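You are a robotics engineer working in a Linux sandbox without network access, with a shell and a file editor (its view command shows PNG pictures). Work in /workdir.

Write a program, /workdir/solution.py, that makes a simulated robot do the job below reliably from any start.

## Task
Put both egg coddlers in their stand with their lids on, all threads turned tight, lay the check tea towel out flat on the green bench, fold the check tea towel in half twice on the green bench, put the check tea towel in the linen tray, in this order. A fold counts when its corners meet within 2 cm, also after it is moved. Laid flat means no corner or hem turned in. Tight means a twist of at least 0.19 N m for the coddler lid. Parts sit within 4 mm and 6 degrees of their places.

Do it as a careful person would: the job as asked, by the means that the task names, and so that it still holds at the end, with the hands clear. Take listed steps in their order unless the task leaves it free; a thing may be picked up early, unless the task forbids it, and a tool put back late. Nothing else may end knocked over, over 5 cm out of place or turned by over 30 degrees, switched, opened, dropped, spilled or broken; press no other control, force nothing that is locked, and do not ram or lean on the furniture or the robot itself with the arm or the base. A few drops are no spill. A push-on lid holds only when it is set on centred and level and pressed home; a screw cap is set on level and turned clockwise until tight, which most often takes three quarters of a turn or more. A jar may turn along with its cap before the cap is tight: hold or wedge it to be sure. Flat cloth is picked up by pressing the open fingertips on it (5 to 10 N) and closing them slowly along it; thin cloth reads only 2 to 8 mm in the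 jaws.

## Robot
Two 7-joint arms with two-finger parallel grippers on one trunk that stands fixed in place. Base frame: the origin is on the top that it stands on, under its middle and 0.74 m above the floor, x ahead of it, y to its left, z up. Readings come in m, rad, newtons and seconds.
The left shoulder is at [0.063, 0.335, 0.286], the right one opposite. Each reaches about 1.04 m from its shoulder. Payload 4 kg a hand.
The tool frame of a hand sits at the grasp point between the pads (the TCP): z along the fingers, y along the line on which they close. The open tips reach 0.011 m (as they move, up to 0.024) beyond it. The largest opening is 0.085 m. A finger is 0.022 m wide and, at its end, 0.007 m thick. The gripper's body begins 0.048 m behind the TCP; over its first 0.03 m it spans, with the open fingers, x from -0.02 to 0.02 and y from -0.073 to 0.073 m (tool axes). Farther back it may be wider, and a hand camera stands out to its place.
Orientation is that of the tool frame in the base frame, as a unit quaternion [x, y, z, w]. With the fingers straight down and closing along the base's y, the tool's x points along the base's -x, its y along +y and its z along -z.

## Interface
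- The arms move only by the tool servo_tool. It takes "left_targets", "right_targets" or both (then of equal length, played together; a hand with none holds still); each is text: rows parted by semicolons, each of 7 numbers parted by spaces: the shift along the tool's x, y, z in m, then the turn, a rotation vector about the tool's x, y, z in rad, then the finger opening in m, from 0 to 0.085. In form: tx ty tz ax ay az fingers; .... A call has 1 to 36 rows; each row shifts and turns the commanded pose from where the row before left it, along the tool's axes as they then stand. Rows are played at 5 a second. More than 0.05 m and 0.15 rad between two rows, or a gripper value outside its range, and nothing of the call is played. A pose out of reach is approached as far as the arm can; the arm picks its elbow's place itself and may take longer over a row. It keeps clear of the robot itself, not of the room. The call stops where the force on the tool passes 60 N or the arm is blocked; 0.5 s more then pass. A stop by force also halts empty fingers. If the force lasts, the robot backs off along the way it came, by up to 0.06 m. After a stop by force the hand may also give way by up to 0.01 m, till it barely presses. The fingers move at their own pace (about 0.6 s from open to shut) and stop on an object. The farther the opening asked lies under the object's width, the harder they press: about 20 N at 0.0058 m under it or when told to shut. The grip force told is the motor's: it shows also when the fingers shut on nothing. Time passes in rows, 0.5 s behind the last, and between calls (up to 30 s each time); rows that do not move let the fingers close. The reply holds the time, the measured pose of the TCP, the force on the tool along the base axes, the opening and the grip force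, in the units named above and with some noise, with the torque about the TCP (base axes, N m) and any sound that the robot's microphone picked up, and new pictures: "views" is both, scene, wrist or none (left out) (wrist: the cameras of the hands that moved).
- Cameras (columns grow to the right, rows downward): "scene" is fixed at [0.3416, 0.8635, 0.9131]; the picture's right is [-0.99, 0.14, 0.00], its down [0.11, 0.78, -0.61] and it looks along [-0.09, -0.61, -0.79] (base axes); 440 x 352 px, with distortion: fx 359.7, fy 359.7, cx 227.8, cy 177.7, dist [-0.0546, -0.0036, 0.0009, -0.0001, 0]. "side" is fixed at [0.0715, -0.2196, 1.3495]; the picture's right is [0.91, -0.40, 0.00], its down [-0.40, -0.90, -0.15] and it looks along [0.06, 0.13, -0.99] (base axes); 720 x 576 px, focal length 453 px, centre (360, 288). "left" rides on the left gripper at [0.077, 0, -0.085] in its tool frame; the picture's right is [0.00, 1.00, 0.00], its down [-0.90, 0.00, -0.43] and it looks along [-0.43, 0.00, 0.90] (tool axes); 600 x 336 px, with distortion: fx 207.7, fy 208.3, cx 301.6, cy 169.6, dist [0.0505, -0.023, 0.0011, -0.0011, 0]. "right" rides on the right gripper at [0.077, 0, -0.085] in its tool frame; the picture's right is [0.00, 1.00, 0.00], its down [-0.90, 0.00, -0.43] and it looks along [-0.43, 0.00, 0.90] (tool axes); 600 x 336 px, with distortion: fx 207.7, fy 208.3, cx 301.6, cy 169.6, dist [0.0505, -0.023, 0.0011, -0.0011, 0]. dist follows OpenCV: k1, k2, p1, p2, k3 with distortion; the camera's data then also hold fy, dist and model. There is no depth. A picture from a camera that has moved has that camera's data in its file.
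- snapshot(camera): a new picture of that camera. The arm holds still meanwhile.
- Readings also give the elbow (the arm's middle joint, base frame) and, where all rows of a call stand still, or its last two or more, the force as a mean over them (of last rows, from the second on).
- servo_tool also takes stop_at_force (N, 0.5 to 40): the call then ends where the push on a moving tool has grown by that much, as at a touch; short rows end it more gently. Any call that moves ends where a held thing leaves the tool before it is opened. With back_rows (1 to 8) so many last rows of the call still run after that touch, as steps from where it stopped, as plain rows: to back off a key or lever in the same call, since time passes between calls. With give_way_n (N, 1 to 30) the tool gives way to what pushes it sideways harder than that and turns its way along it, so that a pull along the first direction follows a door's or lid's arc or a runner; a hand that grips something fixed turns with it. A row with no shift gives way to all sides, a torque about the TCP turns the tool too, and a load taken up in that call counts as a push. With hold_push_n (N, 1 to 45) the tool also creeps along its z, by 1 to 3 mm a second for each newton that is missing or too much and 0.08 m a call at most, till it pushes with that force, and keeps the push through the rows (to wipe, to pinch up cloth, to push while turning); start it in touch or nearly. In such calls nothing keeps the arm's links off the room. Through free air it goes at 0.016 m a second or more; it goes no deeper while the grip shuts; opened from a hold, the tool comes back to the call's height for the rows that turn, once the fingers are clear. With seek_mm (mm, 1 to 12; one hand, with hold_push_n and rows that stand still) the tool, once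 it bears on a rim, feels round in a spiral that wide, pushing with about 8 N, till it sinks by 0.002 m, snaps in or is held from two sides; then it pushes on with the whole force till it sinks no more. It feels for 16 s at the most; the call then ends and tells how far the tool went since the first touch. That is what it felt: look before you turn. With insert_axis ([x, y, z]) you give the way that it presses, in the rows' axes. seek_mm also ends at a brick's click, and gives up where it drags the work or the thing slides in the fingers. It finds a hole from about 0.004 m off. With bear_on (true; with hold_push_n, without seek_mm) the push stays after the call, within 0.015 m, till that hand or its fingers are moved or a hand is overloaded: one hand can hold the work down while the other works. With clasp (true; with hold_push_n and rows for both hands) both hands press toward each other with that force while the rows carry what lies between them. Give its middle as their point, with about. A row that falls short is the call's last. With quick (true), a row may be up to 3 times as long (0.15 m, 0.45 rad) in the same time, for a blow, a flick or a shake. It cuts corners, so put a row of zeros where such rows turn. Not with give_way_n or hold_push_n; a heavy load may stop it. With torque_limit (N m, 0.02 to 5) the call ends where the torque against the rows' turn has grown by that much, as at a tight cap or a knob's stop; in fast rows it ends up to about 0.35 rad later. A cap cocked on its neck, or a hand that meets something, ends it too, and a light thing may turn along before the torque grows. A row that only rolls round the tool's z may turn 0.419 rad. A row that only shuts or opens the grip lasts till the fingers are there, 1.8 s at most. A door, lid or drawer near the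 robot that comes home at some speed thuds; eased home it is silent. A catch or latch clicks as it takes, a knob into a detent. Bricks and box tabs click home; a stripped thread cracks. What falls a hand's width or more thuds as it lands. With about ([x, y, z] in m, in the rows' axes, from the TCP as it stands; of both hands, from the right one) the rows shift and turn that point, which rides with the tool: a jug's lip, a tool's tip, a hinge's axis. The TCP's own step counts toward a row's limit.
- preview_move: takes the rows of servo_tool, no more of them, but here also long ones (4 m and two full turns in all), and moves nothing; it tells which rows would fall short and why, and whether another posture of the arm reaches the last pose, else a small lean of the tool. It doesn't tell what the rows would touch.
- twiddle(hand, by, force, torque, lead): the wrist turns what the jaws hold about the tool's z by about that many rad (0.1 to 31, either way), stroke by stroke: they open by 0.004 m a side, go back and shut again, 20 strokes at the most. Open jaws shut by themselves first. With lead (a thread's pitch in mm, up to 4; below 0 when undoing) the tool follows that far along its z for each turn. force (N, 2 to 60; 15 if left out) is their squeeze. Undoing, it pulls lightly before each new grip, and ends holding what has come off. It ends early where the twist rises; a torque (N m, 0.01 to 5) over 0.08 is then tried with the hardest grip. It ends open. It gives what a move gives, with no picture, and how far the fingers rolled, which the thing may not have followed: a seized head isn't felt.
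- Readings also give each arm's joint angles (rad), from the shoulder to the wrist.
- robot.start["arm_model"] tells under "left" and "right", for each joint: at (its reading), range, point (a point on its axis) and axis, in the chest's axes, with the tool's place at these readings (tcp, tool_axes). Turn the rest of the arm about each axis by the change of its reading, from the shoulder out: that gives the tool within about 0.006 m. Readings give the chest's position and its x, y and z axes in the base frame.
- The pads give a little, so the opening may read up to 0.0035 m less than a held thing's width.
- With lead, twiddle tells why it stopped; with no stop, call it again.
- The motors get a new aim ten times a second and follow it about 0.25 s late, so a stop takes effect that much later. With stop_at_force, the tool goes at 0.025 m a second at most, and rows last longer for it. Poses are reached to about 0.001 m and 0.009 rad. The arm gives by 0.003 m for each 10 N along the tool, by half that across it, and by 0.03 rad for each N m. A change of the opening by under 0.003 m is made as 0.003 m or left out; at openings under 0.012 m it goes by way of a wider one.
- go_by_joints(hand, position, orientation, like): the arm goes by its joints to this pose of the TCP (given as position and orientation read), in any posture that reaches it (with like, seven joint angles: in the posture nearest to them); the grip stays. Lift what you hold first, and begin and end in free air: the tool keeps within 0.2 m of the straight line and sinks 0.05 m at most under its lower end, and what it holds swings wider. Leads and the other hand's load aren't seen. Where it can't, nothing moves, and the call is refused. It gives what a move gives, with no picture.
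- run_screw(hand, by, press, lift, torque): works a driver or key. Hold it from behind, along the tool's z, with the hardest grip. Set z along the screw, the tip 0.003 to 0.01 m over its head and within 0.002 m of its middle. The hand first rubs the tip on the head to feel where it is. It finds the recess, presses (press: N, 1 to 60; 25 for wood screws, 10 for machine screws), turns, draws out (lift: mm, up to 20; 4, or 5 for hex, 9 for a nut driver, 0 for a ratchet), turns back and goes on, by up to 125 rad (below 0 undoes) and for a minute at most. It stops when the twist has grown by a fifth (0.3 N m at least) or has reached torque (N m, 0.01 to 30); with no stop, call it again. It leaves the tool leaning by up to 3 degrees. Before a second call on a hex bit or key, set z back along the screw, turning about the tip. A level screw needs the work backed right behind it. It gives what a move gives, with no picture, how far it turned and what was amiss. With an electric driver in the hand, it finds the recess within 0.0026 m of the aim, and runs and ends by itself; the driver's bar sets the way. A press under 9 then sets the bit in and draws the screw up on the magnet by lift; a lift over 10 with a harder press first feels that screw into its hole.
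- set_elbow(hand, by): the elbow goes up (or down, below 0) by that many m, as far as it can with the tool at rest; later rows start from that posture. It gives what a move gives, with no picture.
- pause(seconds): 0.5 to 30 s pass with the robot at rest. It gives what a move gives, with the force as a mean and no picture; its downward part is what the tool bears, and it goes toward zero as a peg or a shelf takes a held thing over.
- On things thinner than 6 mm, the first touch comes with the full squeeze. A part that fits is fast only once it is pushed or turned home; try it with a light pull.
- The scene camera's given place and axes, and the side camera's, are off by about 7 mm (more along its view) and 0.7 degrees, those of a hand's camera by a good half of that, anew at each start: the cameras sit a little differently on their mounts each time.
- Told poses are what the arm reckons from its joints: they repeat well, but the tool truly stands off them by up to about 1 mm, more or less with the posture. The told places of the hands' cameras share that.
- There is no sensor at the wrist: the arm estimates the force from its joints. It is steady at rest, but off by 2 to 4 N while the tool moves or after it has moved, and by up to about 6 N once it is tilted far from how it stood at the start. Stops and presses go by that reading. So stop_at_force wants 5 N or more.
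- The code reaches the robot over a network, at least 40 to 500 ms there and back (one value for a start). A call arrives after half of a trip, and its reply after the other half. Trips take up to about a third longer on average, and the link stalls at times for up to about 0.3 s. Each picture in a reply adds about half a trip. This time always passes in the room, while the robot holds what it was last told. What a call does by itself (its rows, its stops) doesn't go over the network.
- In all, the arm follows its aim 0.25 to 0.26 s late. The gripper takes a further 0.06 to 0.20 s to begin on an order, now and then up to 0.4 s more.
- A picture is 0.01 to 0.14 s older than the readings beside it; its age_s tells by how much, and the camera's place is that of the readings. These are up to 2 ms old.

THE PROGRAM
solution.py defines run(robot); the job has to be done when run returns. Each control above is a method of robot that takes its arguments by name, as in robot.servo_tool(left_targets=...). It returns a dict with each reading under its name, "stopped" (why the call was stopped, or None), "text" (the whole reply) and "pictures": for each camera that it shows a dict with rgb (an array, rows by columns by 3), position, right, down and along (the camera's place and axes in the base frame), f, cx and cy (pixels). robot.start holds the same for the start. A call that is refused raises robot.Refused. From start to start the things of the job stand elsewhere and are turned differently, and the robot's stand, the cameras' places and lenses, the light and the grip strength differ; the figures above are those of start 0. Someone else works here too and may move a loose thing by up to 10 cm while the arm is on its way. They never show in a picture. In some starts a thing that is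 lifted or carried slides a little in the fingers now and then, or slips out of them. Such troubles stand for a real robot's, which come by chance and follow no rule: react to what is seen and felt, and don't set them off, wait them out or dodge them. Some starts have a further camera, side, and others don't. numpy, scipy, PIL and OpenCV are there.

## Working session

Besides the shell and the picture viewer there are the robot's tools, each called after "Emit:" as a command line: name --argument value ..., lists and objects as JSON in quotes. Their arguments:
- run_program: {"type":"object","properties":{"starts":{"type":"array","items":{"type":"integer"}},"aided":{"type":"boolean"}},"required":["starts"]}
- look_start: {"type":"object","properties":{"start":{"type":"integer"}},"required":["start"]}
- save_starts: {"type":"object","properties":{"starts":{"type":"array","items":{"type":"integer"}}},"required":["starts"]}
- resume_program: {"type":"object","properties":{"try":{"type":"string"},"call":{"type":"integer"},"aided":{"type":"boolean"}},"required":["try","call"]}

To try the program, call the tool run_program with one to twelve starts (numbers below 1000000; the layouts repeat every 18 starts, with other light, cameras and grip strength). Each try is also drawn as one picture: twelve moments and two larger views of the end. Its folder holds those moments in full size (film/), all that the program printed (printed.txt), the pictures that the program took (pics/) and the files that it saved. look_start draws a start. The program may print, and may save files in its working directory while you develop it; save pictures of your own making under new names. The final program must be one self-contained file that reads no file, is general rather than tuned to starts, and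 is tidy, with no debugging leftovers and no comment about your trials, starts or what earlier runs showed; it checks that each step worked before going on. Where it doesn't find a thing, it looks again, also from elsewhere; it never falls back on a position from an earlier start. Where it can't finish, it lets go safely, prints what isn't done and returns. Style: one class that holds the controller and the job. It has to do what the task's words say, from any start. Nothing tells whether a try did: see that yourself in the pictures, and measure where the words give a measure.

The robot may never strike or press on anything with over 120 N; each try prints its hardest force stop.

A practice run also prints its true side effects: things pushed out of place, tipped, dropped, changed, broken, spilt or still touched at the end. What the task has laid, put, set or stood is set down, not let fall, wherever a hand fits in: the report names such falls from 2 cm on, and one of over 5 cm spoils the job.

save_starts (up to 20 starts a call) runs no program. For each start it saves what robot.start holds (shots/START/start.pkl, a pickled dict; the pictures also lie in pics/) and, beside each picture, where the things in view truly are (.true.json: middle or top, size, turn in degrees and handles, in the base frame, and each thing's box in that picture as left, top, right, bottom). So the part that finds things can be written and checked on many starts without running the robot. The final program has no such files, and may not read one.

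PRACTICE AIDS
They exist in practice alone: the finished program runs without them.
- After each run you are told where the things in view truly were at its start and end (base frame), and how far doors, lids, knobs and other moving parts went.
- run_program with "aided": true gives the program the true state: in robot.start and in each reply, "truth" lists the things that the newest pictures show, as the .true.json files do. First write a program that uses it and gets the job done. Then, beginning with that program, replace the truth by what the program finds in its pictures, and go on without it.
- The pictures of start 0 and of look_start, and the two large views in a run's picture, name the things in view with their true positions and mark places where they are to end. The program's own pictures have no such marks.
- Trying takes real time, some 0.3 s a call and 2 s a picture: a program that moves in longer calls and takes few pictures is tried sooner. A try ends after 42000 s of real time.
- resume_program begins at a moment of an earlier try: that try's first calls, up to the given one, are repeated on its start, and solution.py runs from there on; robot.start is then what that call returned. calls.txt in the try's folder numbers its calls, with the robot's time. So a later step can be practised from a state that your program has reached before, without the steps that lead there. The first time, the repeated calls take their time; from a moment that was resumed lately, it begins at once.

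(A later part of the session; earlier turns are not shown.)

```bash
cd /workdir && cat src/30_coddlers.py src/40_seeing.py
```

```text
    # ------------------------------------------------------------------ the coddlers

    @staticmethod
    def cylinders(thing):
        """Upright cylinders that cover a thing."""
        at, kind = thing["at"], thing["kind"]
        if kind == "stand":
            return [(*(at + side * WELL * heading(thing["yaw"])), 0.038, 0.02) for side in (-1, 0, 1)]
        if kind == "tray":
            along, across = heading(thing["yaw"]), heading(thing["yaw"] + np.pi / 2)
            return [(*(at + a * along + b * across), 0.05, 0.03)
                    for a in np.linspace(-0.095, 0.095, 5) for b in np.linspace(-0.065, 0.065, 4)]
        z = thing["z"]
        return [(*at, radius, z + top) for radius, top in BULK[kind]]

    @staticmethod
    def grips(kind, at, z, tilt):
        """Poses all round in which the pads meet a jar's belly or a lid's knob."""
        yaw = np.linspace(-np.pi, np.pi, 24, endpoint=False)
        width, tips = GRIPS[kind]
        pad = tip_reach(width) - 0.009
        height = z + tips + 0.009 * np.cos(tilt) + 0.011 * abs(np.sin(tilt))
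        poses = stance(at, height, yaw, tilt)
        poses[:, :3] -= pad * tool_axes(poses)[..., 2]
        return poses

    def plan_carry(self, thing, to, z, onto=()):
        """The route to a grip on a thing that also lets the hand set it down at to, on height z."""
        kind, skip = thing["kind"], (thing, *onto)
        for tilt in (0, -0.3, 0.35, -0.45, 0.5, -0.6, 0.65, 0.8):
            takes, puts = self.grips(kind, thing["at"], thing["z"], tilt), self.grips(kind, to, z, tilt)
            there = self.routes("left", self.pose("left"), takes, 0.17)
            room = self.slack("left", there, GRIPS[kind][0] + 0.028, (thing,))
            room -= 0.002 * abs(there[:, -1, 3] - there[:, 0, 3]) * (room > 0.02)
            for best in np.argsort(-room)[:4]:
                if room[best] > 0.004:
                    angles = self.follow("left", there[best:best + 1])[0][0, -1]
                    onward = self.routes("left", there[best, -1], puts, 0.17)
                    if self.slack("left", onward, GRIPS[kind][0] + 0.012, skip, angles).max() > 0.004:
                        return there[best]
        return None

    def take(self, thing, plan):
        """Grip a thing after a look at it from close above. plan() gives the route to the grip."""
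        width = GRIPS[thing["kind"]][0]
        path, expected = self.planned("left", plan), thing["at"]
        if path is None:
            raise RuntimeError(f"no grip on the {thing['kind']} is in reach")
        grip = path[-1].copy()
        self.go("left", np.vstack([path[:-5], raised(grip, 0.07)]), grip=OPEN)
        self.locate(thing, self.look("left"))
        grip[:2] += thing["at"] - expected
        self.go("left", raised(grip, 0.035), grip=width + 0.026)
        if self.move("left", grip, step=0.015, stop_at_force=14):
            raise RuntimeError(f"the hand met something beside the {thing['kind']}")
        self.shut_on(thing)
        self.taken = thing, grip

    def holds(self, thing):
        return abs(self.gap("left") - GRIPS[thing["kind"]][0]) < 0.004

    def shut_on(self, thing):
        for _ in range(3):
            self.fingers("left", 0)
            if self.holds(thing):
                return
            self.note("gap off")
        raise RuntimeError(f"the grip on the {thing['kind']} failed")

    def bear(self, way, **options):
        """Move with a thing in the hand, which has to stay there."""
        stopped = self.move("left", way, **options)
        if not self.holds(self.taken[0]):
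            raise RuntimeError(f"the {self.taken[0]['kind']} slipped out of the fingers")
        return stopped

    def low_route(self, puts, onto, short, extra):
        """A path to one of these poses on which the held thing keeps just clear of what is under it."""
        thing, here = self.taken[0], self.pose("left")
        stops = puts - stance(short * heading(puts[:, 3]))
        arcs = self.routes("left", here, stops, 0)[:, 2:-5]
        bulge = np.sin(np.linspace(0, np.pi, arcs.shape[1]))[:, None] * (arcs[..., :2] - self.base["left"])
        arcs = np.vstack([arcs + size * stance(bulge) for size in (0, -0.2, 0.2, 0.4)])
        ends = np.tile(puts, (4, 1))
        ends[:, 3] = arcs[:, -1, 3]
        paths = np.concatenate([arcs, blend(arcs[:, -1], ends, 3)], 1)
        ground = np.array([c for one in self.things if one is not thing for c in self.cylinders(one)]
                          + [(*place, 0.01, 0.06) for place in self.cloth[::5]])
        middles = paths[..., :2] + 0.017 * tool_axes(paths)[..., :2, 2]
        under = np.where(norm(middles[..., None, :] - ground[:, :2]) < ground[:, 2] + 0.04, ground[:, 3] + 0.013, 0.008)
        ramps = norm(middles[:, None] - middles[:, :, None])
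        foot = (under.max(-1)[:, None] - np.maximum(ramps - 0.015, 0)).max(-1) + extra
        paths[..., 2] = foot + self.grips(thing["kind"], (0, 0), 0, here[4])[0, 2]
        paths = np.concatenate([paths, blend(paths[:, -1], ends, 3)], 1)
        room = self.slack("left", paths, GRIPS[thing["kind"]][0] + 0.014, (thing, onto))
        room = np.minimum(room, self.inside_bench(paths).min(1))
        effort = foot.mean(1) + 0.002 * abs(paths[:, -1, 3] - paths[:, 0, 3])
        best = np.argmax(np.where(room > 0, np.minimum(room, 0.02) - effort, -1))
        return paths[best] if room[best] > 0 else None

    def carry(self, place, z, onto=None):
        """Bring the held thing above place(), on top of onto. Returns the pose that sets it down."""
        thing, expected = self.taken[0], place()
        puts = self.grips(thing["kind"], expected, z, self.pose("left")[4])
        options = ((short, extra) for extra in (0, 0.03, 0.07) for short in ((0.06, 0) if onto else (0,)))
        path = next((path for path in (self.low_route(puts, onto, *option) for option in options)
                     if path is not None), None)
        if path is None:
            raise RuntimeError(f"there is no way to carry the {thing['kind']}")
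        self.bear(path[:-6], step=0.02)
        shift = np.zeros(6)
        if onto:
            here = self.pose("left")
            level = self.grips(thing["kind"], (0, 0), 0, here[4])[0, 2]
            self.locate(onto, self.look("left"), dict(thing, at=here[:2], z=here[2] - level))
            shift[:2] = place() - expected
        self.bear(path[-6:-3] + shift, step=0.02)
        return path[-1] + shift

    def set_down(self, pose, onto):
        """Lower the held thing till it stands at this pose, feeling round where it meets a rim. False if it won't."""
        along, across = heading(pose[3]), heading(pose[3] + np.pi / 2)
        clear = 0.018
        for ahead, aside in FEEL:
            there = pose + stance(ahead * along + aside * across)
            self.bear([at_height(self.pose("left"), pose[2] + clear), raised(there, clear)], step=0.02)
            self.bear(raised(there, -0.012), step=0.004, stop_at_force=6)
            if onto and self.pose("left")[2] - pose[2] > 0.002:
                self.note("rim %.4f" % (self.pose("left")[2] - pose[2]))
                self.roll("left", [0] * 5, 0, hold_push_n=9)
            high = self.pose("left")[2] - pose[2]
            self.note("set down %.4f" % high)
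            if high < 0.0025 or not onto:
                return high > -0.009
            clear = max(clear, high + 0.012)
        return False

    def place(self, thing, where, z, onto=None):
        """Take a thing and set it down at where(), on height z. If it won't go, put it back and grip it afresh."""
        for _ in range(3):
            self.take(thing, lambda: self.plan_carry(thing, where(), z, (onto,) * (thing["kind"] == "lid")))
            if self.set_down(self.carry(where, z, onto), onto):
                thing.update(at=where(), z=z)
                self.let_go()
                return
            self.put_back()
        raise RuntimeError(f"the {thing['kind']} does not go into its place")

    def let_go(self):
        self.fingers("left", min(self.gap("left") + 0.014, OPEN))
        self.taken = None
        self.move("left", raised(self.pose("left"), 0.06))

    def screwing_room(self, thing, at):
        """Room for the upright hand to turn either way on a coddler at this place."""
        middle = self.grips("coddler", at, 0, 0)[0]
        middle[3] = bearing(at - self.base["left"])
        sweeps = blend(middle, middle + stance((0, 0), 0, (SWEEP / 2, -SWEEP / 2)), 12)
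        return self.slack("left", sweeps, 0.05, (thing,), self.elbow_up("left", middle)).min()

    def work_place(self, jar):
        """Where a lid can be screwed on this jar: where it stands, or else the nearest free place."""
        places = np.vstack([jar["at"], grid(0.0, 0.6, -0.1, 0.8, 0.02).reshape(-1, 2)])
        others = np.array([c for thing in self.things if thing is not jar for c in self.cylinders(thing)])
        free = np.min([(norm(places[:, None] - others[:, :2]) - others[:, 2]).min(1), self.inside_bench(places),
                       norm(places[:, None] - self.cloth).min(1), norm(places - self.base["left"]) - 0.23], axis=0)
        free[0] += 0.03
        fit = (free > 0.07) & (norm(places - self.base["left"]) < 0.55)
        for place in sorted(places[fit], key=lambda place: norm(place - jar["at"]))[:20]:
            if self.screwing_room(jar, place) > 0.005:
                return place
        raise RuntimeError("there is no free place to screw a lid on")

    def make_room_to_screw(self, jar):
        place = self.work_place(jar)
        if norm(place - jar["at"]) > 0:
            self.place(jar, lambda: place, 0.0)

    def put_lid_on(self, jar, lid):
        """Set a lid on the jar's collar. The two count as one coddler from then on."""
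        self.place(lid, lambda: jar["at"], LID_RESTS, jar)
        self.things = [thing for thing in self.things if thing is not lid]
        jar["kind"] = "coddler"

    def screw_stroke(self, coddler, sweep, push):
        """Turn the lid under a push that keeps the jar from turning. Returns the hand's last height.

        The knob is gripped crosswise first, which centres it.
        """
        def plan():
            pose = self.grips("coddler", coddler["at"], 0.005, 0)[0]
            pose[3] = bearing(coddler["at"] - self.base["left"]) + sweep / 2 - np.pi / 2
            return self.pick_route("left", pose[None], 0.15, 0.05, (coddler,))

        self.take(coddler, plan)
        self.taken = None
        self.fingers("left", 0.05)
        self.roll("left", [-np.pi / 10] * 5, 0.05)
        self.shut_on(coddler)
        self.roll("left", [0] * 5, 0, hold_push_n=push)
        stopped = self.roll("left", [0.3] * round(sweep / 0.3), 0, hold_push_n=push)
        self.note("turned")
        height = self.pose("left")[2]
        self.roll("left", [0] * 4, 0, hold_push_n=4)
        coddler["at"] = self.pose("left")[:2]
        self.let_go()
        return np.nan if stopped else height

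    def screw_lid(self, coddler):
        """Turn the lid till it is down on its seat and a further stroke takes it no deeper."""
        self.screw_stroke(coddler, SWEEP, 20)
        heights = [1.0]
        for sweep in [SWEEP] + [SWEEP / 2] * 6:
            heights.append(self.screw_stroke(coddler, sweep, 43))
            if heights[-1] < SEATED and np.nanmin(heights[:-1]) - heights[-1] < 0.0004:
                return
        raise RuntimeError("a lid does not go tight")

    def put_in_stand(self, coddler):
        stand = self.find("stand")[0]
        free = [index for index, well in enumerate(self.wells())
                if all(norm(one["at"] - well) > 0.02 for one in self.find("coddler"))]
        index = min(free, key=lambda index: norm(self.wells()[index] - self.base["left"]))
        self.place(coddler, lambda: self.wells()[index], WELL_FLOOR, stand)
        self.settled = (self.settled or [stand]) + [coddler]

    def coddler_step(self):
        """Do the next thing that the coddlers need. Returns False if there is nothing left to do."""
        loose = [one for one in self.find("coddler") if not any(one is done for done in self.settled)]
        if loose:
            self.make_room_to_screw(loose[0])
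            self.screw_lid(loose[0])
            self.put_in_stand(loose[0])
        elif self.find("jar"):
            jar = max(self.find("jar"), key=lambda thing: norm(thing["at"] - self.base["left"]))
            self.make_room_to_screw(jar)
            self.put_lid_on(jar, min(self.find("lid"), key=lambda thing: norm(thing["at"] - jar["at"])))
        else:
            return False
        return True

    def put_back(self):
        """After a mishap: set what is in the hand back where it came from, and get clear."""
        if self.taken and self.holds(self.taken[0]):
            here, grip = self.pose("left"), self.taken[1]
            if norm(here[:2] - grip[:2]) > 0.01:
                path = self.low_route(grip[None], None, 0, 0.01)
                self.move("left", self.routes("left", here, grip, 0.2)[:-1] if path is None else path[:-1], step=0.02)
            self.move("left", raised(grip, -0.012), step=0.004, stop_at_force=6)
        self.taken = None
        self.fingers("left", min(self.gap("left") + 0.014, OPEN))
        here = self.pose("left")
        self.move("left", at_height(here, max(here[2], 0.17)))

    def do_coddlers(self):
        for _ in range(10):
            try:
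                self.survey()
                while self.coddler_step():
                    pass
                return
            except RuntimeError as trouble:
                print(f"Trying again: {trouble}.")
                self.put_back()
        raise RuntimeError("the coddlers keep going wrong")

    # ------------------------------------------------------------------ seeing the towel

    def map_towel(self, pictures, z=0.002):
        """Map where the towel lies, and how red it is there."""
        places = grid(0.0, self.bench["front"], -0.7, 0.7, FINE)
        views = np.array([self.from_above(picture, places, z, "pale", "warm") for picture in pictures])
        ranges = np.array([norm(places - picture["position"][:2]) for picture in pictures]) - views[:, 0]
        seen, pale, warm = np.take_along_axis(views * views[:, :1], ranges.argmin(0)[None, None], 0)[0]
        red = (warm > 0.3) & (pale > 0.6 * warm)
        cloth = ndimage.binary_closing((pale > 0.085) & ((warm < 0.5 * pale + 0.17) | red), iterations=2)
        solid = ndimage.binary_opening(cloth & (self.inside_bench(places) > 0.003), np.ones((7, 7)))
        solid = ndimage.binary_dilation(largest(solid, (pale > 0.12) & (warm > 0.04)), iterations=6, mask=cloth)
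        self.towel = dict(origin=places[0, 0], cloth=np.float32(ndimage.binary_fill_holes(solid)),
                          warm=np.float32(warm), seen=np.float32(seen))
        self.cloth = places[::4, ::4][self.towel["cloth"][::4, ::4] > 0]

    def towel_at(self, layer, places):
        cells = np.moveaxis(places - self.towel["origin"], -1, 0) / FINE
        return ndimage.map_coordinates(self.towel[layer], cells, order=1)

    def extent(self, places, direction, most=0.05):
        """How far the cloth goes on from these places."""
        line = places[..., None, :] + np.arange(0, most, 0.001)[:, None] * direction[..., None, :]
        return 0.001 * np.cumprod(self.towel_at("cloth", line) > 0.5, -1).sum(-1)

    def rim(self):
        """Points 4 mm apart round the towel, with the cloth on their left."""
        contours = cv2.findContours(np.uint8(self.towel["cloth"]), cv2.RETR_EXTERNAL, cv2.CHAIN_APPROX_NONE)[0]
        rim = self.towel["origin"] + FINE * max(contours, key=cv2.contourArea)[:, 0, ::-1]
        rim = ndimage.gaussian_filter1d(rim, 1, axis=0, mode="wrap")
        along = np.cumsum(norm(rim - np.roll(rim, 1, 0)))
        return np.stack([np.interp(np.arange(0, along[-1], 0.004), along, line, period=along[-1]) for line in rim.T], -1)

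    def hems(self):
        """Nearly straight pieces of the rim that run along the pattern: their points, and which ends are corners."""
        xx, xy, yy = (ndimage.gaussian_filter(self.towel["warm"], 1.5, order) for order in ((2, 0), (1, 1), (0, 2)))
        inner = ndimage.binary_erosion(self.towel["cloth"], iterations=4)
        self.towel["weave"] = ndimage.gaussian_filter(inner * (xx - yy + 2j * xy) ** 2, 7)
        rim = self.rim()
        count, onward = len(rim), unit(np.roll(rim, -3, 0) - np.roll(rim, 3, 0))
        weave = np.angle(self.towel_at("weave", rim + 0.012 * leftward(onward)))
        beyond = rim - 0.005 * leftward(onward)
        good = ((abs(wrap(4 * bearing(onward) - weave)) < 0.75) & (self.inside_bench(beyond) > 0.002)
                & (self.towel_at("seen", beyond) > 0.5) & (self.extent(rim + 0.004 * leftward(onward), leftward(onward)) > 0.03))
        steps = np.arange(1, min(count // 2, 125))
        ends = (np.arange(count)[:, None] + steps) % count
        chords = rim[ends] - rim[:, None]
        firm = ndimage.binary_opening(np.tile(good, 3), np.ones(6))[count:-count]
        poor = 0.004 * np.cumsum(~firm[ends], 1)
        fits = (firm[:, None] & firm[ends] & (0.004 * steps < 1.03 * norm(chords) + 0.012) & (poor < 0.3 * norm(chords))
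                & ((unit(chords) * onward[:, None]).sum(-1) > 0.955) & ((unit(chords) * onward[ends]).sum(-1) > 0.955))
        scores, hems = np.where(fits, norm(chords) - 0.5 * poor, 0), []
        while scores.max() > 0.1:
            first, step = np.unravel_index(np.argmax(scores), scores.shape)
            piece = (first + np.arange(step + 2)) % count
            corners = []
            for end, sense in ((piece[0], -1), (piece[-1], 1)):
                side = (end + sense * np.arange(7, 13)) % count
                corners.append(good[side].mean() > 0.6 and sense * (onward[side] @ leftward(onward[end])).mean() > 0.9)
            hems.append((rim[piece], corners))
            scores[np.isin(np.arange(count), piece)] = 0
            scores[np.cumsum(np.isin(ends, piece), 1) > 0] = 0
        return hems

    def outline(self):
        """Corners of the four straight sides that fit the towel: near right, far right, far left and near left.

        What juts over the bench's edge is not seen, but follows from the sides.
        """
        rim, edge = self.rim(), self.bench["front"] - 0.006
        rim = rim[rim[:, 0] < edge]
        turn = wrap(4 * np.radians(cv2.minAreaRect(np.float32(1000 * rim))[2])) / 4
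        normals, offsets = [], []
        for outward in heading(turn + np.pi / 2 * np.arange(-2, 2)):
            along, out = rim @ leftward(outward), rim @ outward
            side = (out > out.max() - 0.03) & (along > along.min() + 0.03) & (along < along.max() - 0.03)
            slope, offset = np.polyfit(along[side], out[side], 1) if side.sum() > 5 else (0, out.max())
            normals.append(outward - slope * leftward(outward))
            offsets.append(offset + FINE / 2)
        normals, offsets = np.array(normals), np.array(offsets)
        corners = np.array([np.linalg.solve(normals[[i, i - 3]], offsets[[i, i - 3]]) for i in range(4)])
        if corners[1, 0] > edge > corners[2, 0] + 0.015:
            corners[1] = corners[0] + norm(corners[2] - corners[3]) * unit(corners[1] - corners[0])
        return corners

    def measures(self, wide, deep, play, overhang=0.0, splay=1.0):
        """Whether the towel lies as a clean rectangle of this size along y and x. A fold's ends may be blunt."""
        corners, rim, edge = self.outline(), self.rim(), self.bench["front"] - 0.006
        sides, rim = np.roll(corners, -1, 0) - corners, rim[rim[:, 0] < edge]
        excess = norm(sides) - (deep, wide, deep, wide) - 0.003
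        if corners[1:3, 0].min() > edge - 0.006:
            excess[::2] += np.clip(-excess[::2], 0, overhang)
        if corners[:2, 1].min() < self.bench["right"] + 0.012:
            excess[1::2] += np.clip(-excess[1::2], 0, overhang)
        stray = abs(((rim[:, None] - corners) * leftward(unit(sides))).sum(-1).min(1)).max()
        blunt = norm(rim[:, None] - corners).min(0) * (corners[:, 0] < edge) * ((0.6, 1, 1, 0.6) if self.folds else 1)
        self.note("sides %s stray %.4f" % (excess, max(stray, *blunt)))
        return max(stray, *blunt, *abs(excess)) < play and abs(excess[1] - excess[3]) < splay

    def checks(self):
        """The pattern by the towel's right side: how far in its lines lie, its turn against that side, its strength."""
        near, far = self.outline()[:2]
        spots = grid(0.045, LONG / 2 - 0.02, 0.015, SHORT / 2 - 0.03, FINE).reshape(-1, 2)
        red = self.towel_at("warm", far + spots @ np.array([unit(near - far), leftward(unit(far - near))]))
        turns = np.linspace(-0.15, 0.15, 61)
        axes = np.stack([heading(turns), leftward(heading(turns))], -1)
        waves = (red - red.mean()) / red.std() @ np.exp(2j * np.pi / PITCH * spots @ axes) / len(red)
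        best = np.argmax(abs(waves).sum(1))
        return np.angle(waves[best, 1]) * PITCH / (2 * np.pi), turns[best], abs(waves[best]).min()
```

```bash
cd /workdir && cat src/45_cloth.py
```

```text
    # ------------------------------------------------------------------ handling cloth with two hands

    def together(self, ways, step=0.03, **options):
        """Move the hands through their poses in step with each other, starting and ending gently."""
        for _ in range(4):
            rows = self.paced(ways, step, ease=True)
            stopped = self.play(rows, **options)
            away = sum(norm(path[:, :3] - self.pose(hand)[:3]) for hand, path in rows.items())
            if away[-1] < 0.016 or stopped and options and "held thing" not in stopped:
                return
            self.note("short")
            if stopped and "held thing" not in stopped:
                break
            self.lift_elbows()
            ways = {hand: path[np.argmin(away):] for hand, path in rows.items()}
        raise RuntimeError("the hands were held up")

    def lift_elbows(self, slump=0.005):
        for hand in HANDS:
            self.lift_elbow(hand, slump)

    def shared_room(self, paths, gap, skip=(), angles=None):
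        """The least room for each pair of paths that the hands follow at the same time."""
        angles = angles or dict.fromkeys(HANDS)
        courses = {hand: self.follow(hand, paths[hand], angles[hand])[0] for hand in HANDS}
        return np.min([self.slack(hand, paths[hand], gap, skip, angles[hand], courses[other])
                       for hand, other in (HANDS, HANDS[::-1])], axis=0)

    def leeway(self, paths, gap, skip=()):
        """The least room on two paths that the hands follow together, starting with their elbows up."""
        angles = {hand: self.elbow_up(hand, path[0])[None] for hand, path in paths.items()}
        return self.shared_room({hand: path[None] for hand, path in paths.items()}, gap, skip, angles)[0]

    def fly_both(self, goals, grip):
        """Take both empty hands through the air to their goals at once. False if no free way is found."""
        for count, over in ((1, 0.14), (40, 0.14), (40, 0.09)):
            paths = {hand: self.routes(hand, self.pose(hand), np.tile(goals[hand], (count, 1)), over, True)
                     for hand in HANDS}
            room = self.shared_room(paths, grip)
            best = np.argmax(np.minimum(room, 0.008))
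            if room[best] > 0:
                self.play(self.paced({hand: paths[hand][best] for hand in HANDS}), dict.fromkeys(HANDS, grip))
                return all(norm(self.pose(hand)[:3] - goals[hand][:3]) < 0.012 for hand in HANDS)
        return False

    def travel_both(self, goals, grip):
        """Bring both hands to their goals, if need be by way of a fresh posture."""
        if all(norm(self.pose(hand)[:3] - goals[hand][:3]) < 0.003 for hand in HANDS) and self.grip["left"] == grip:
            return
        self.lift_elbows(0.05)
        if not self.fly_both(goals, grip):
            aside = {hand: self.rest(hand) for hand in HANDS}
            for hand in HANDS:
                aside[hand][3] = np.clip(self.twist(hand, self.pose(hand)), -2, 2)
            if not self.fly_both(aside, grip):
                self.play(self.paced({hand: at_height(self.pose(hand), max(self.pose(hand)[2], 0.2)) for hand in HANDS}))
            for hand in HANDS:
                ready = self.rest(hand)
                ready[3] = np.clip(self.twist(hand, goals[hand]), -2.4, 2.4)
                self.unwind(hand, ready)
            if not self.fly_both(goals, grip):
                raise RuntimeError("the hands find no free way")

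    def lean(self, hand, tips, partner):
        """Poses that put the fingertips at these, leaning no further than it takes to give the wrist room."""
        leans = grid(-0.7, 0.71, -0.7, 0.71, 0.05).reshape(-1, 2)
        poses = np.repeat(tips[:, None], len(leans), 1)
        poses[..., 4:] += leans
        along = tool_axes(poses)[..., 2]
        poses[..., :3] -= TIP * along
        poses[..., 2] += abs(np.sin(poses[..., 4:])) @ (0.011, 0.007)
        wrists = poses[..., :3] - TO_WRIST * along
        out = norm(wrists[..., :2] - self.base[hand])
        lacks = (0.26 - out, np.hypot(out, wrists[..., 2] - SHOULDER) - 0.69, 0.17 - norm(wrists[..., :2]),
                 (0.17 - norm(wrists[..., :2] - partner[:, None])) / 2)
        strains = np.maximum(lacks, 0).sum(0) + norm(leans * (0.08, 0.1)) + 10 * abs(leans[:, 1]) * (tips[:, 2:3] == 0)
        picks = [np.argmin(strains[0])]
        for strain in strains[1:]:
            picks.append(np.argmin(strain + 0.15 * norm(leans - leans[picks[-1]]) ** 2))
        return poses[np.arange(len(poses)), picks]

    def share_of(self, hand, stations, swivel, slant=0.0):
        """A hand's path, four poses from station to station, while it is turned by swivel against the pair.

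        A station is (x, y, z, turn, apart) of the middle between the fingertips; at turn 0 the hands are abreast.
        """
        stations = np.column_stack([stations, *np.broadcast_arrays(swivel, slant, stations[:, 0])[:2]])
        states, side = np.vstack([stations[0], *blend(stations[:-1], stations[1:], 4)]), np.sign(self.base[hand][1])
        aside = side * states[:, 4:5] / 2 * leftward(heading(states[:, 3]))
        tips = stance(states[:, :2] + aside, states[:, 2], states[:, 3] + states[:, 5])
        tips[:, 5] = -side * states[:, 6]
        return self.lean(hand, tips, states[:, :2] - aside)

    @staticmethod
    def station(places, z=0.0):
        """The station of fingertips at these two places (left, right)."""
        line = places[0] - places[1]
        return np.r_[places.mean(0), z, wrap(bearing(line) - np.pi / 2), norm(line)]

    def plan_pair(self, places, closings, stations, skip=(), rise=(0, 0, 0.06)):
        """Paths that lift two pinches (left, right) to the first station, such that the others can follow."""
        first = self.station(places)
        lift = np.array([first, first + np.r_[rise, 0, 0], stations[0]])
        ups, downs = {}, {}
        for hand, closing, flips in zip(HANDS, closings, ([0, 0, 1, 1], [0, 1, 0, 1])):
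            swivels = bearing(closing) - first[3] + np.array([0.5, -0.5]) * np.pi
            squared = swivels - wrap(4 * swivels) / 4
            ups[hand] = np.array([self.share_of(hand, lift, (a, a, b)) for a, b in zip(swivels, squared)])[flips]
            downs[hand] = np.array([self.share_of(hand, stations, b) for b in squared])[flips]
        room, twist = np.inf, 0
        for paths in (ups, downs):
            angles = {hand: np.array([self.elbow_up(hand, path[0]) for path in paths[hand]]) for hand in HANDS}
            room = np.minimum(room, self.shared_room(paths, 0.02, skip, angles))
            twist += sum(abs(self.twist(hand, paths[hand])).max(1) for hand in HANDS)
        best = np.argmax(np.minimum(room, 0.012) - 0.0005 * twist * (room > 0.004))
        self.note("room %s twist %s" % (room, twist))
        return {hand: ups[hand][best] for hand in HANDS} if room[best] > 0 else None

    def pinching(self):
        return all(self.gap(hand) > 0.0012 for hand in HANDS)

    def apart(self):
        """The distance between the fingertips of the two hands."""
        left, right = (self.pose(hand)[:3] + TIP * tool_axes(self.pose(hand))[:, 2] for hand in HANDS)
        return norm(left - right)

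    def hover(self, paths, gap):
        """Bring the hands above the starts of their paths, with the elbows up."""
        self.travel_both({hand: raised(path[0], 0.06) for hand, path in paths.items()}, gap)
        self.lift_elbows()

    def press_along(self, rows, gaps, push, height=0.0):
        """Set the fingertips down, at this height, and keep them pressed on through the rows."""
        self.together({hand: raised(path[0], np.array([0.04, height + 0.001])) for hand, path in rows.items()}, 0.025)
        self.play({hand: raised(path, self.pose(hand)[2] - path[0, 2]) for hand, path in rows.items()},
                  dict.fromkeys(HANDS, gaps), hold_push_n=push)
        self.note("pressed")

    def pinch(self, paths, width, push=13, inward=np.zeros(2), step=0.0):
        """Take the cloth at the start of the paths.

        Tips that both stand on the cloth gather its top layer, and under a hard push the next one too. To scoop
        up all layers at an edge, one tip waits on the cloth while the other, lower by step, comes inward.
        """
        gaps = np.r_[[width] * 4, np.linspace(width, 0, int(width / 0.0035) + 1), 0, 0]
        rolls = np.minimum(step / (gaps + 0.007), 0.12)
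        rows = {}
        for hand, path in paths.items():
            rows[hand] = path[0] - stance(np.outer(gaps / 2 + TIP * rolls, inward))
            rows[hand][:, 5] = rolls * (leftward(heading(path[0, 3])) @ inward)
        self.press_along(rows, gaps, push, step / 2)

    def nipping(self, pose, clear):
        """Poses and openings in which one finger comes in under a drooping corner, sloping with it, and lifts it.

        It keeps this clear of the bench's edge.
        """
        outs, heights, slopes, gaps = np.array(
            [(0.05, 0.02, 0, NIP), (0.05, -0.01, 0.5, NIP), (0.048, -0.05, 1, NIP), (0.003, -0.05, 1, NIP),
             (0.003, -0.028, 1, NIP), (0.003, -0.012, 0.65, NIP), (0.003, 0, 0, NIP)]
            + [(gap / 15, 0, 0, gap) for gap in (0.04, 0.03, 0.02, 0.01, 0, 0, 0)]).T
        side, tips = np.sign(pose[5]), TIP * tool_axes(pose)[:, 2]
        dip = stance((self.bench["front"] + clear - pose[0] - tips[0], 0), 0, 0.1 * side - pose[3], -0.7)
        path = pose + np.outer(slopes, dip) + stance(np.outer(outs, -side * leftward(heading(pose[3]))), heights)
        axes = tool_axes(path)
        path[:, :3] += tips - tip_reach(gaps)[:, None] * axes[..., 2] - side * gaps[:, None] / 2 * axes[..., 1]
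        return path, gaps

    def nip(self, hand, pose):
        """Take a corner that juts over the bench's edge by its faces."""
        for clear in (0.024, 0.029, 0.035):
            path, gaps = self.nipping(pose, clear)
            self.go(hand, path[0], grip=NIP, step=0.025)
            if self.arrives(hand, path[1:5], step=0.012, stop_at_force=14):
                self.note("under")
                self.move(hand, path[5:7], step=0.008)
                self.play({hand: path[7:]}, {hand: gaps[7:]})
                self.note("nipped")
                return
            self.move(hand, [self.pose(hand) + stance((0.006, 0), -0.015), *path[2::-1]], step=0.02)
        raise RuntimeError("a finger keeps meeting the bench's edge")

    def lift_off(self):
        backs = {hand: self.pose(hand) - np.r_[0.04 * tool_axes(self.pose(hand))[:, 2], 0, 0, 0] for hand in HANDS}
        self.play(self.paced({hand: raised(back, np.array([0, 0.05])) for hand, back in backs.items()}, 0.02))

    def release(self):
        poses = {hand: np.tile(self.pose(hand), (4, 1)) for hand in HANDS}
        self.play(poses, dict.fromkeys(HANDS, [0.008, 0.016, 0.024, 0.024]))
        self.lift_off()

    def stretch(self):
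        """Move the hands apart till the cloth that hangs between them is taut."""
        more = (LONG - 0.032 - self.apart()) / 2
        if more > 0.004:
            self.together({hand: self.pose(hand) + stance((0, side * more)) for hand, side in zip(HANDS, (1, -1))},
                          0.008, stop_at_force=7)

    def hang(self, paths, stretch=False, width=0.035, **grip):
        """Pinch the cloth and lift it along the paths. If a hand loses it, it is put back, and this is False."""
        self.hover(paths, width)
        self.pinch(paths, width, **grip)
        done = 1
        while self.pinching() and done < 9:
            self.together({hand: path[done:done + 4] for hand, path in paths.items()}, 0.03 if done > 1 else 0.02)
            done += 4
        if stretch and self.pinching():
            self.stretch()
        self.misses = 0 if self.pinching() else self.misses + 1
        if self.misses:
            self.together({hand: raised(path[done - 1::-1], 0.004) for hand, path in paths.items()})
            self.release()
        return not self.misses

    def lay(self, stations):
        """Carry the hanging cloth through the stations and let go of it."""
        self.lift_elbows(0.02)
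        self.together({hand: self.share_of(hand, stations, self.pose(hand)[3] - stations[0, 3]) for hand in HANDS})
        self.note("laid")
        self.release()

    def drag(self, places, goals, push=8, slow=1):
        """Slide the cloth over the bench with closed fingertips. False if that is out of reach."""
        stations = np.array([self.station(pair, 0.001) for pair in blend(places, goals, 2 * slow).swapaxes(0, 1)])
        stations = np.vstack([self.station(places, 0.001), stations])
        for swivel in (0, -np.pi / 2, np.pi / 2):
            paths = {hand: self.share_of(hand, stations, side * swivel) for hand, side in zip(HANDS, (1, -1))}
            if self.leeway(paths, 0) > 0:
                pace = np.clip(np.arange(-4, 8 * slow + 2), 0, 8 * slow)
                self.hover(paths, 0)
                self.press_along({hand: path[pace] for hand, path in paths.items()}, np.zeros(len(pace)), push)
                self.lift_off()
                return True
        return False

    def fetch(self):
        """With one hand, pick the towel up by its middle, wherever it lies, and put it in the lane."""
        depth = ndimage.distance_transform_edt(self.towel["cloth"])
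        spots = self.towel["origin"] + FINE * self.chance.choice(np.argwhere(depth >= 0.6 * depth.max()), 12)
        hand = HANDS[int(spots[:, 1].mean() < 0)]
        self.park(HANDS[hand == "left"])
        self.travel(hand, stance(spots, 0.11, bearing(spots - self.base[hand]) + np.linspace(0, 1.5, 12)), grip=0.05)
        self.move(hand, at_height(self.pose(hand), 0.015), step=0.01, stop_at_force=6)
        self.roll(hand, 0, np.r_[[0.05] * 4, np.linspace(0.05, 0, 12), 0, 0], hold_push_n=13)
        over = stance((self.bench["front"] - 0.1, self.lane), 0.3)
        over[3] = bearing(over[:2] - self.base[hand])
        self.move(hand, self.routes(hand, self.pose(hand), over, 0.36), step=0.03)
        self.put_cloth_down()

    def put_cloth_down(self):
        """Lower the hands that are shut to the bench, well inside its edge, and open them there."""
        lows = {hand: at_height(self.pose(hand), 0.06) for hand in HANDS if self.grip[hand] == 0}
        if lows:
            back = max(0, max(low[0] for low in lows.values()) - self.bench["front"] + 0.2)
            for hand, low in lows.items():
                lows[hand] = np.array([at_height(low, max(self.pose(hand)[2], 0.1)), low - stance((back, 0))])
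            self.play(self.paced(lows, 0.03))
            for hand in lows:
                self.fingers(hand, 0.03)
                self.move(hand, raised(self.pose(hand), 0.1))
```

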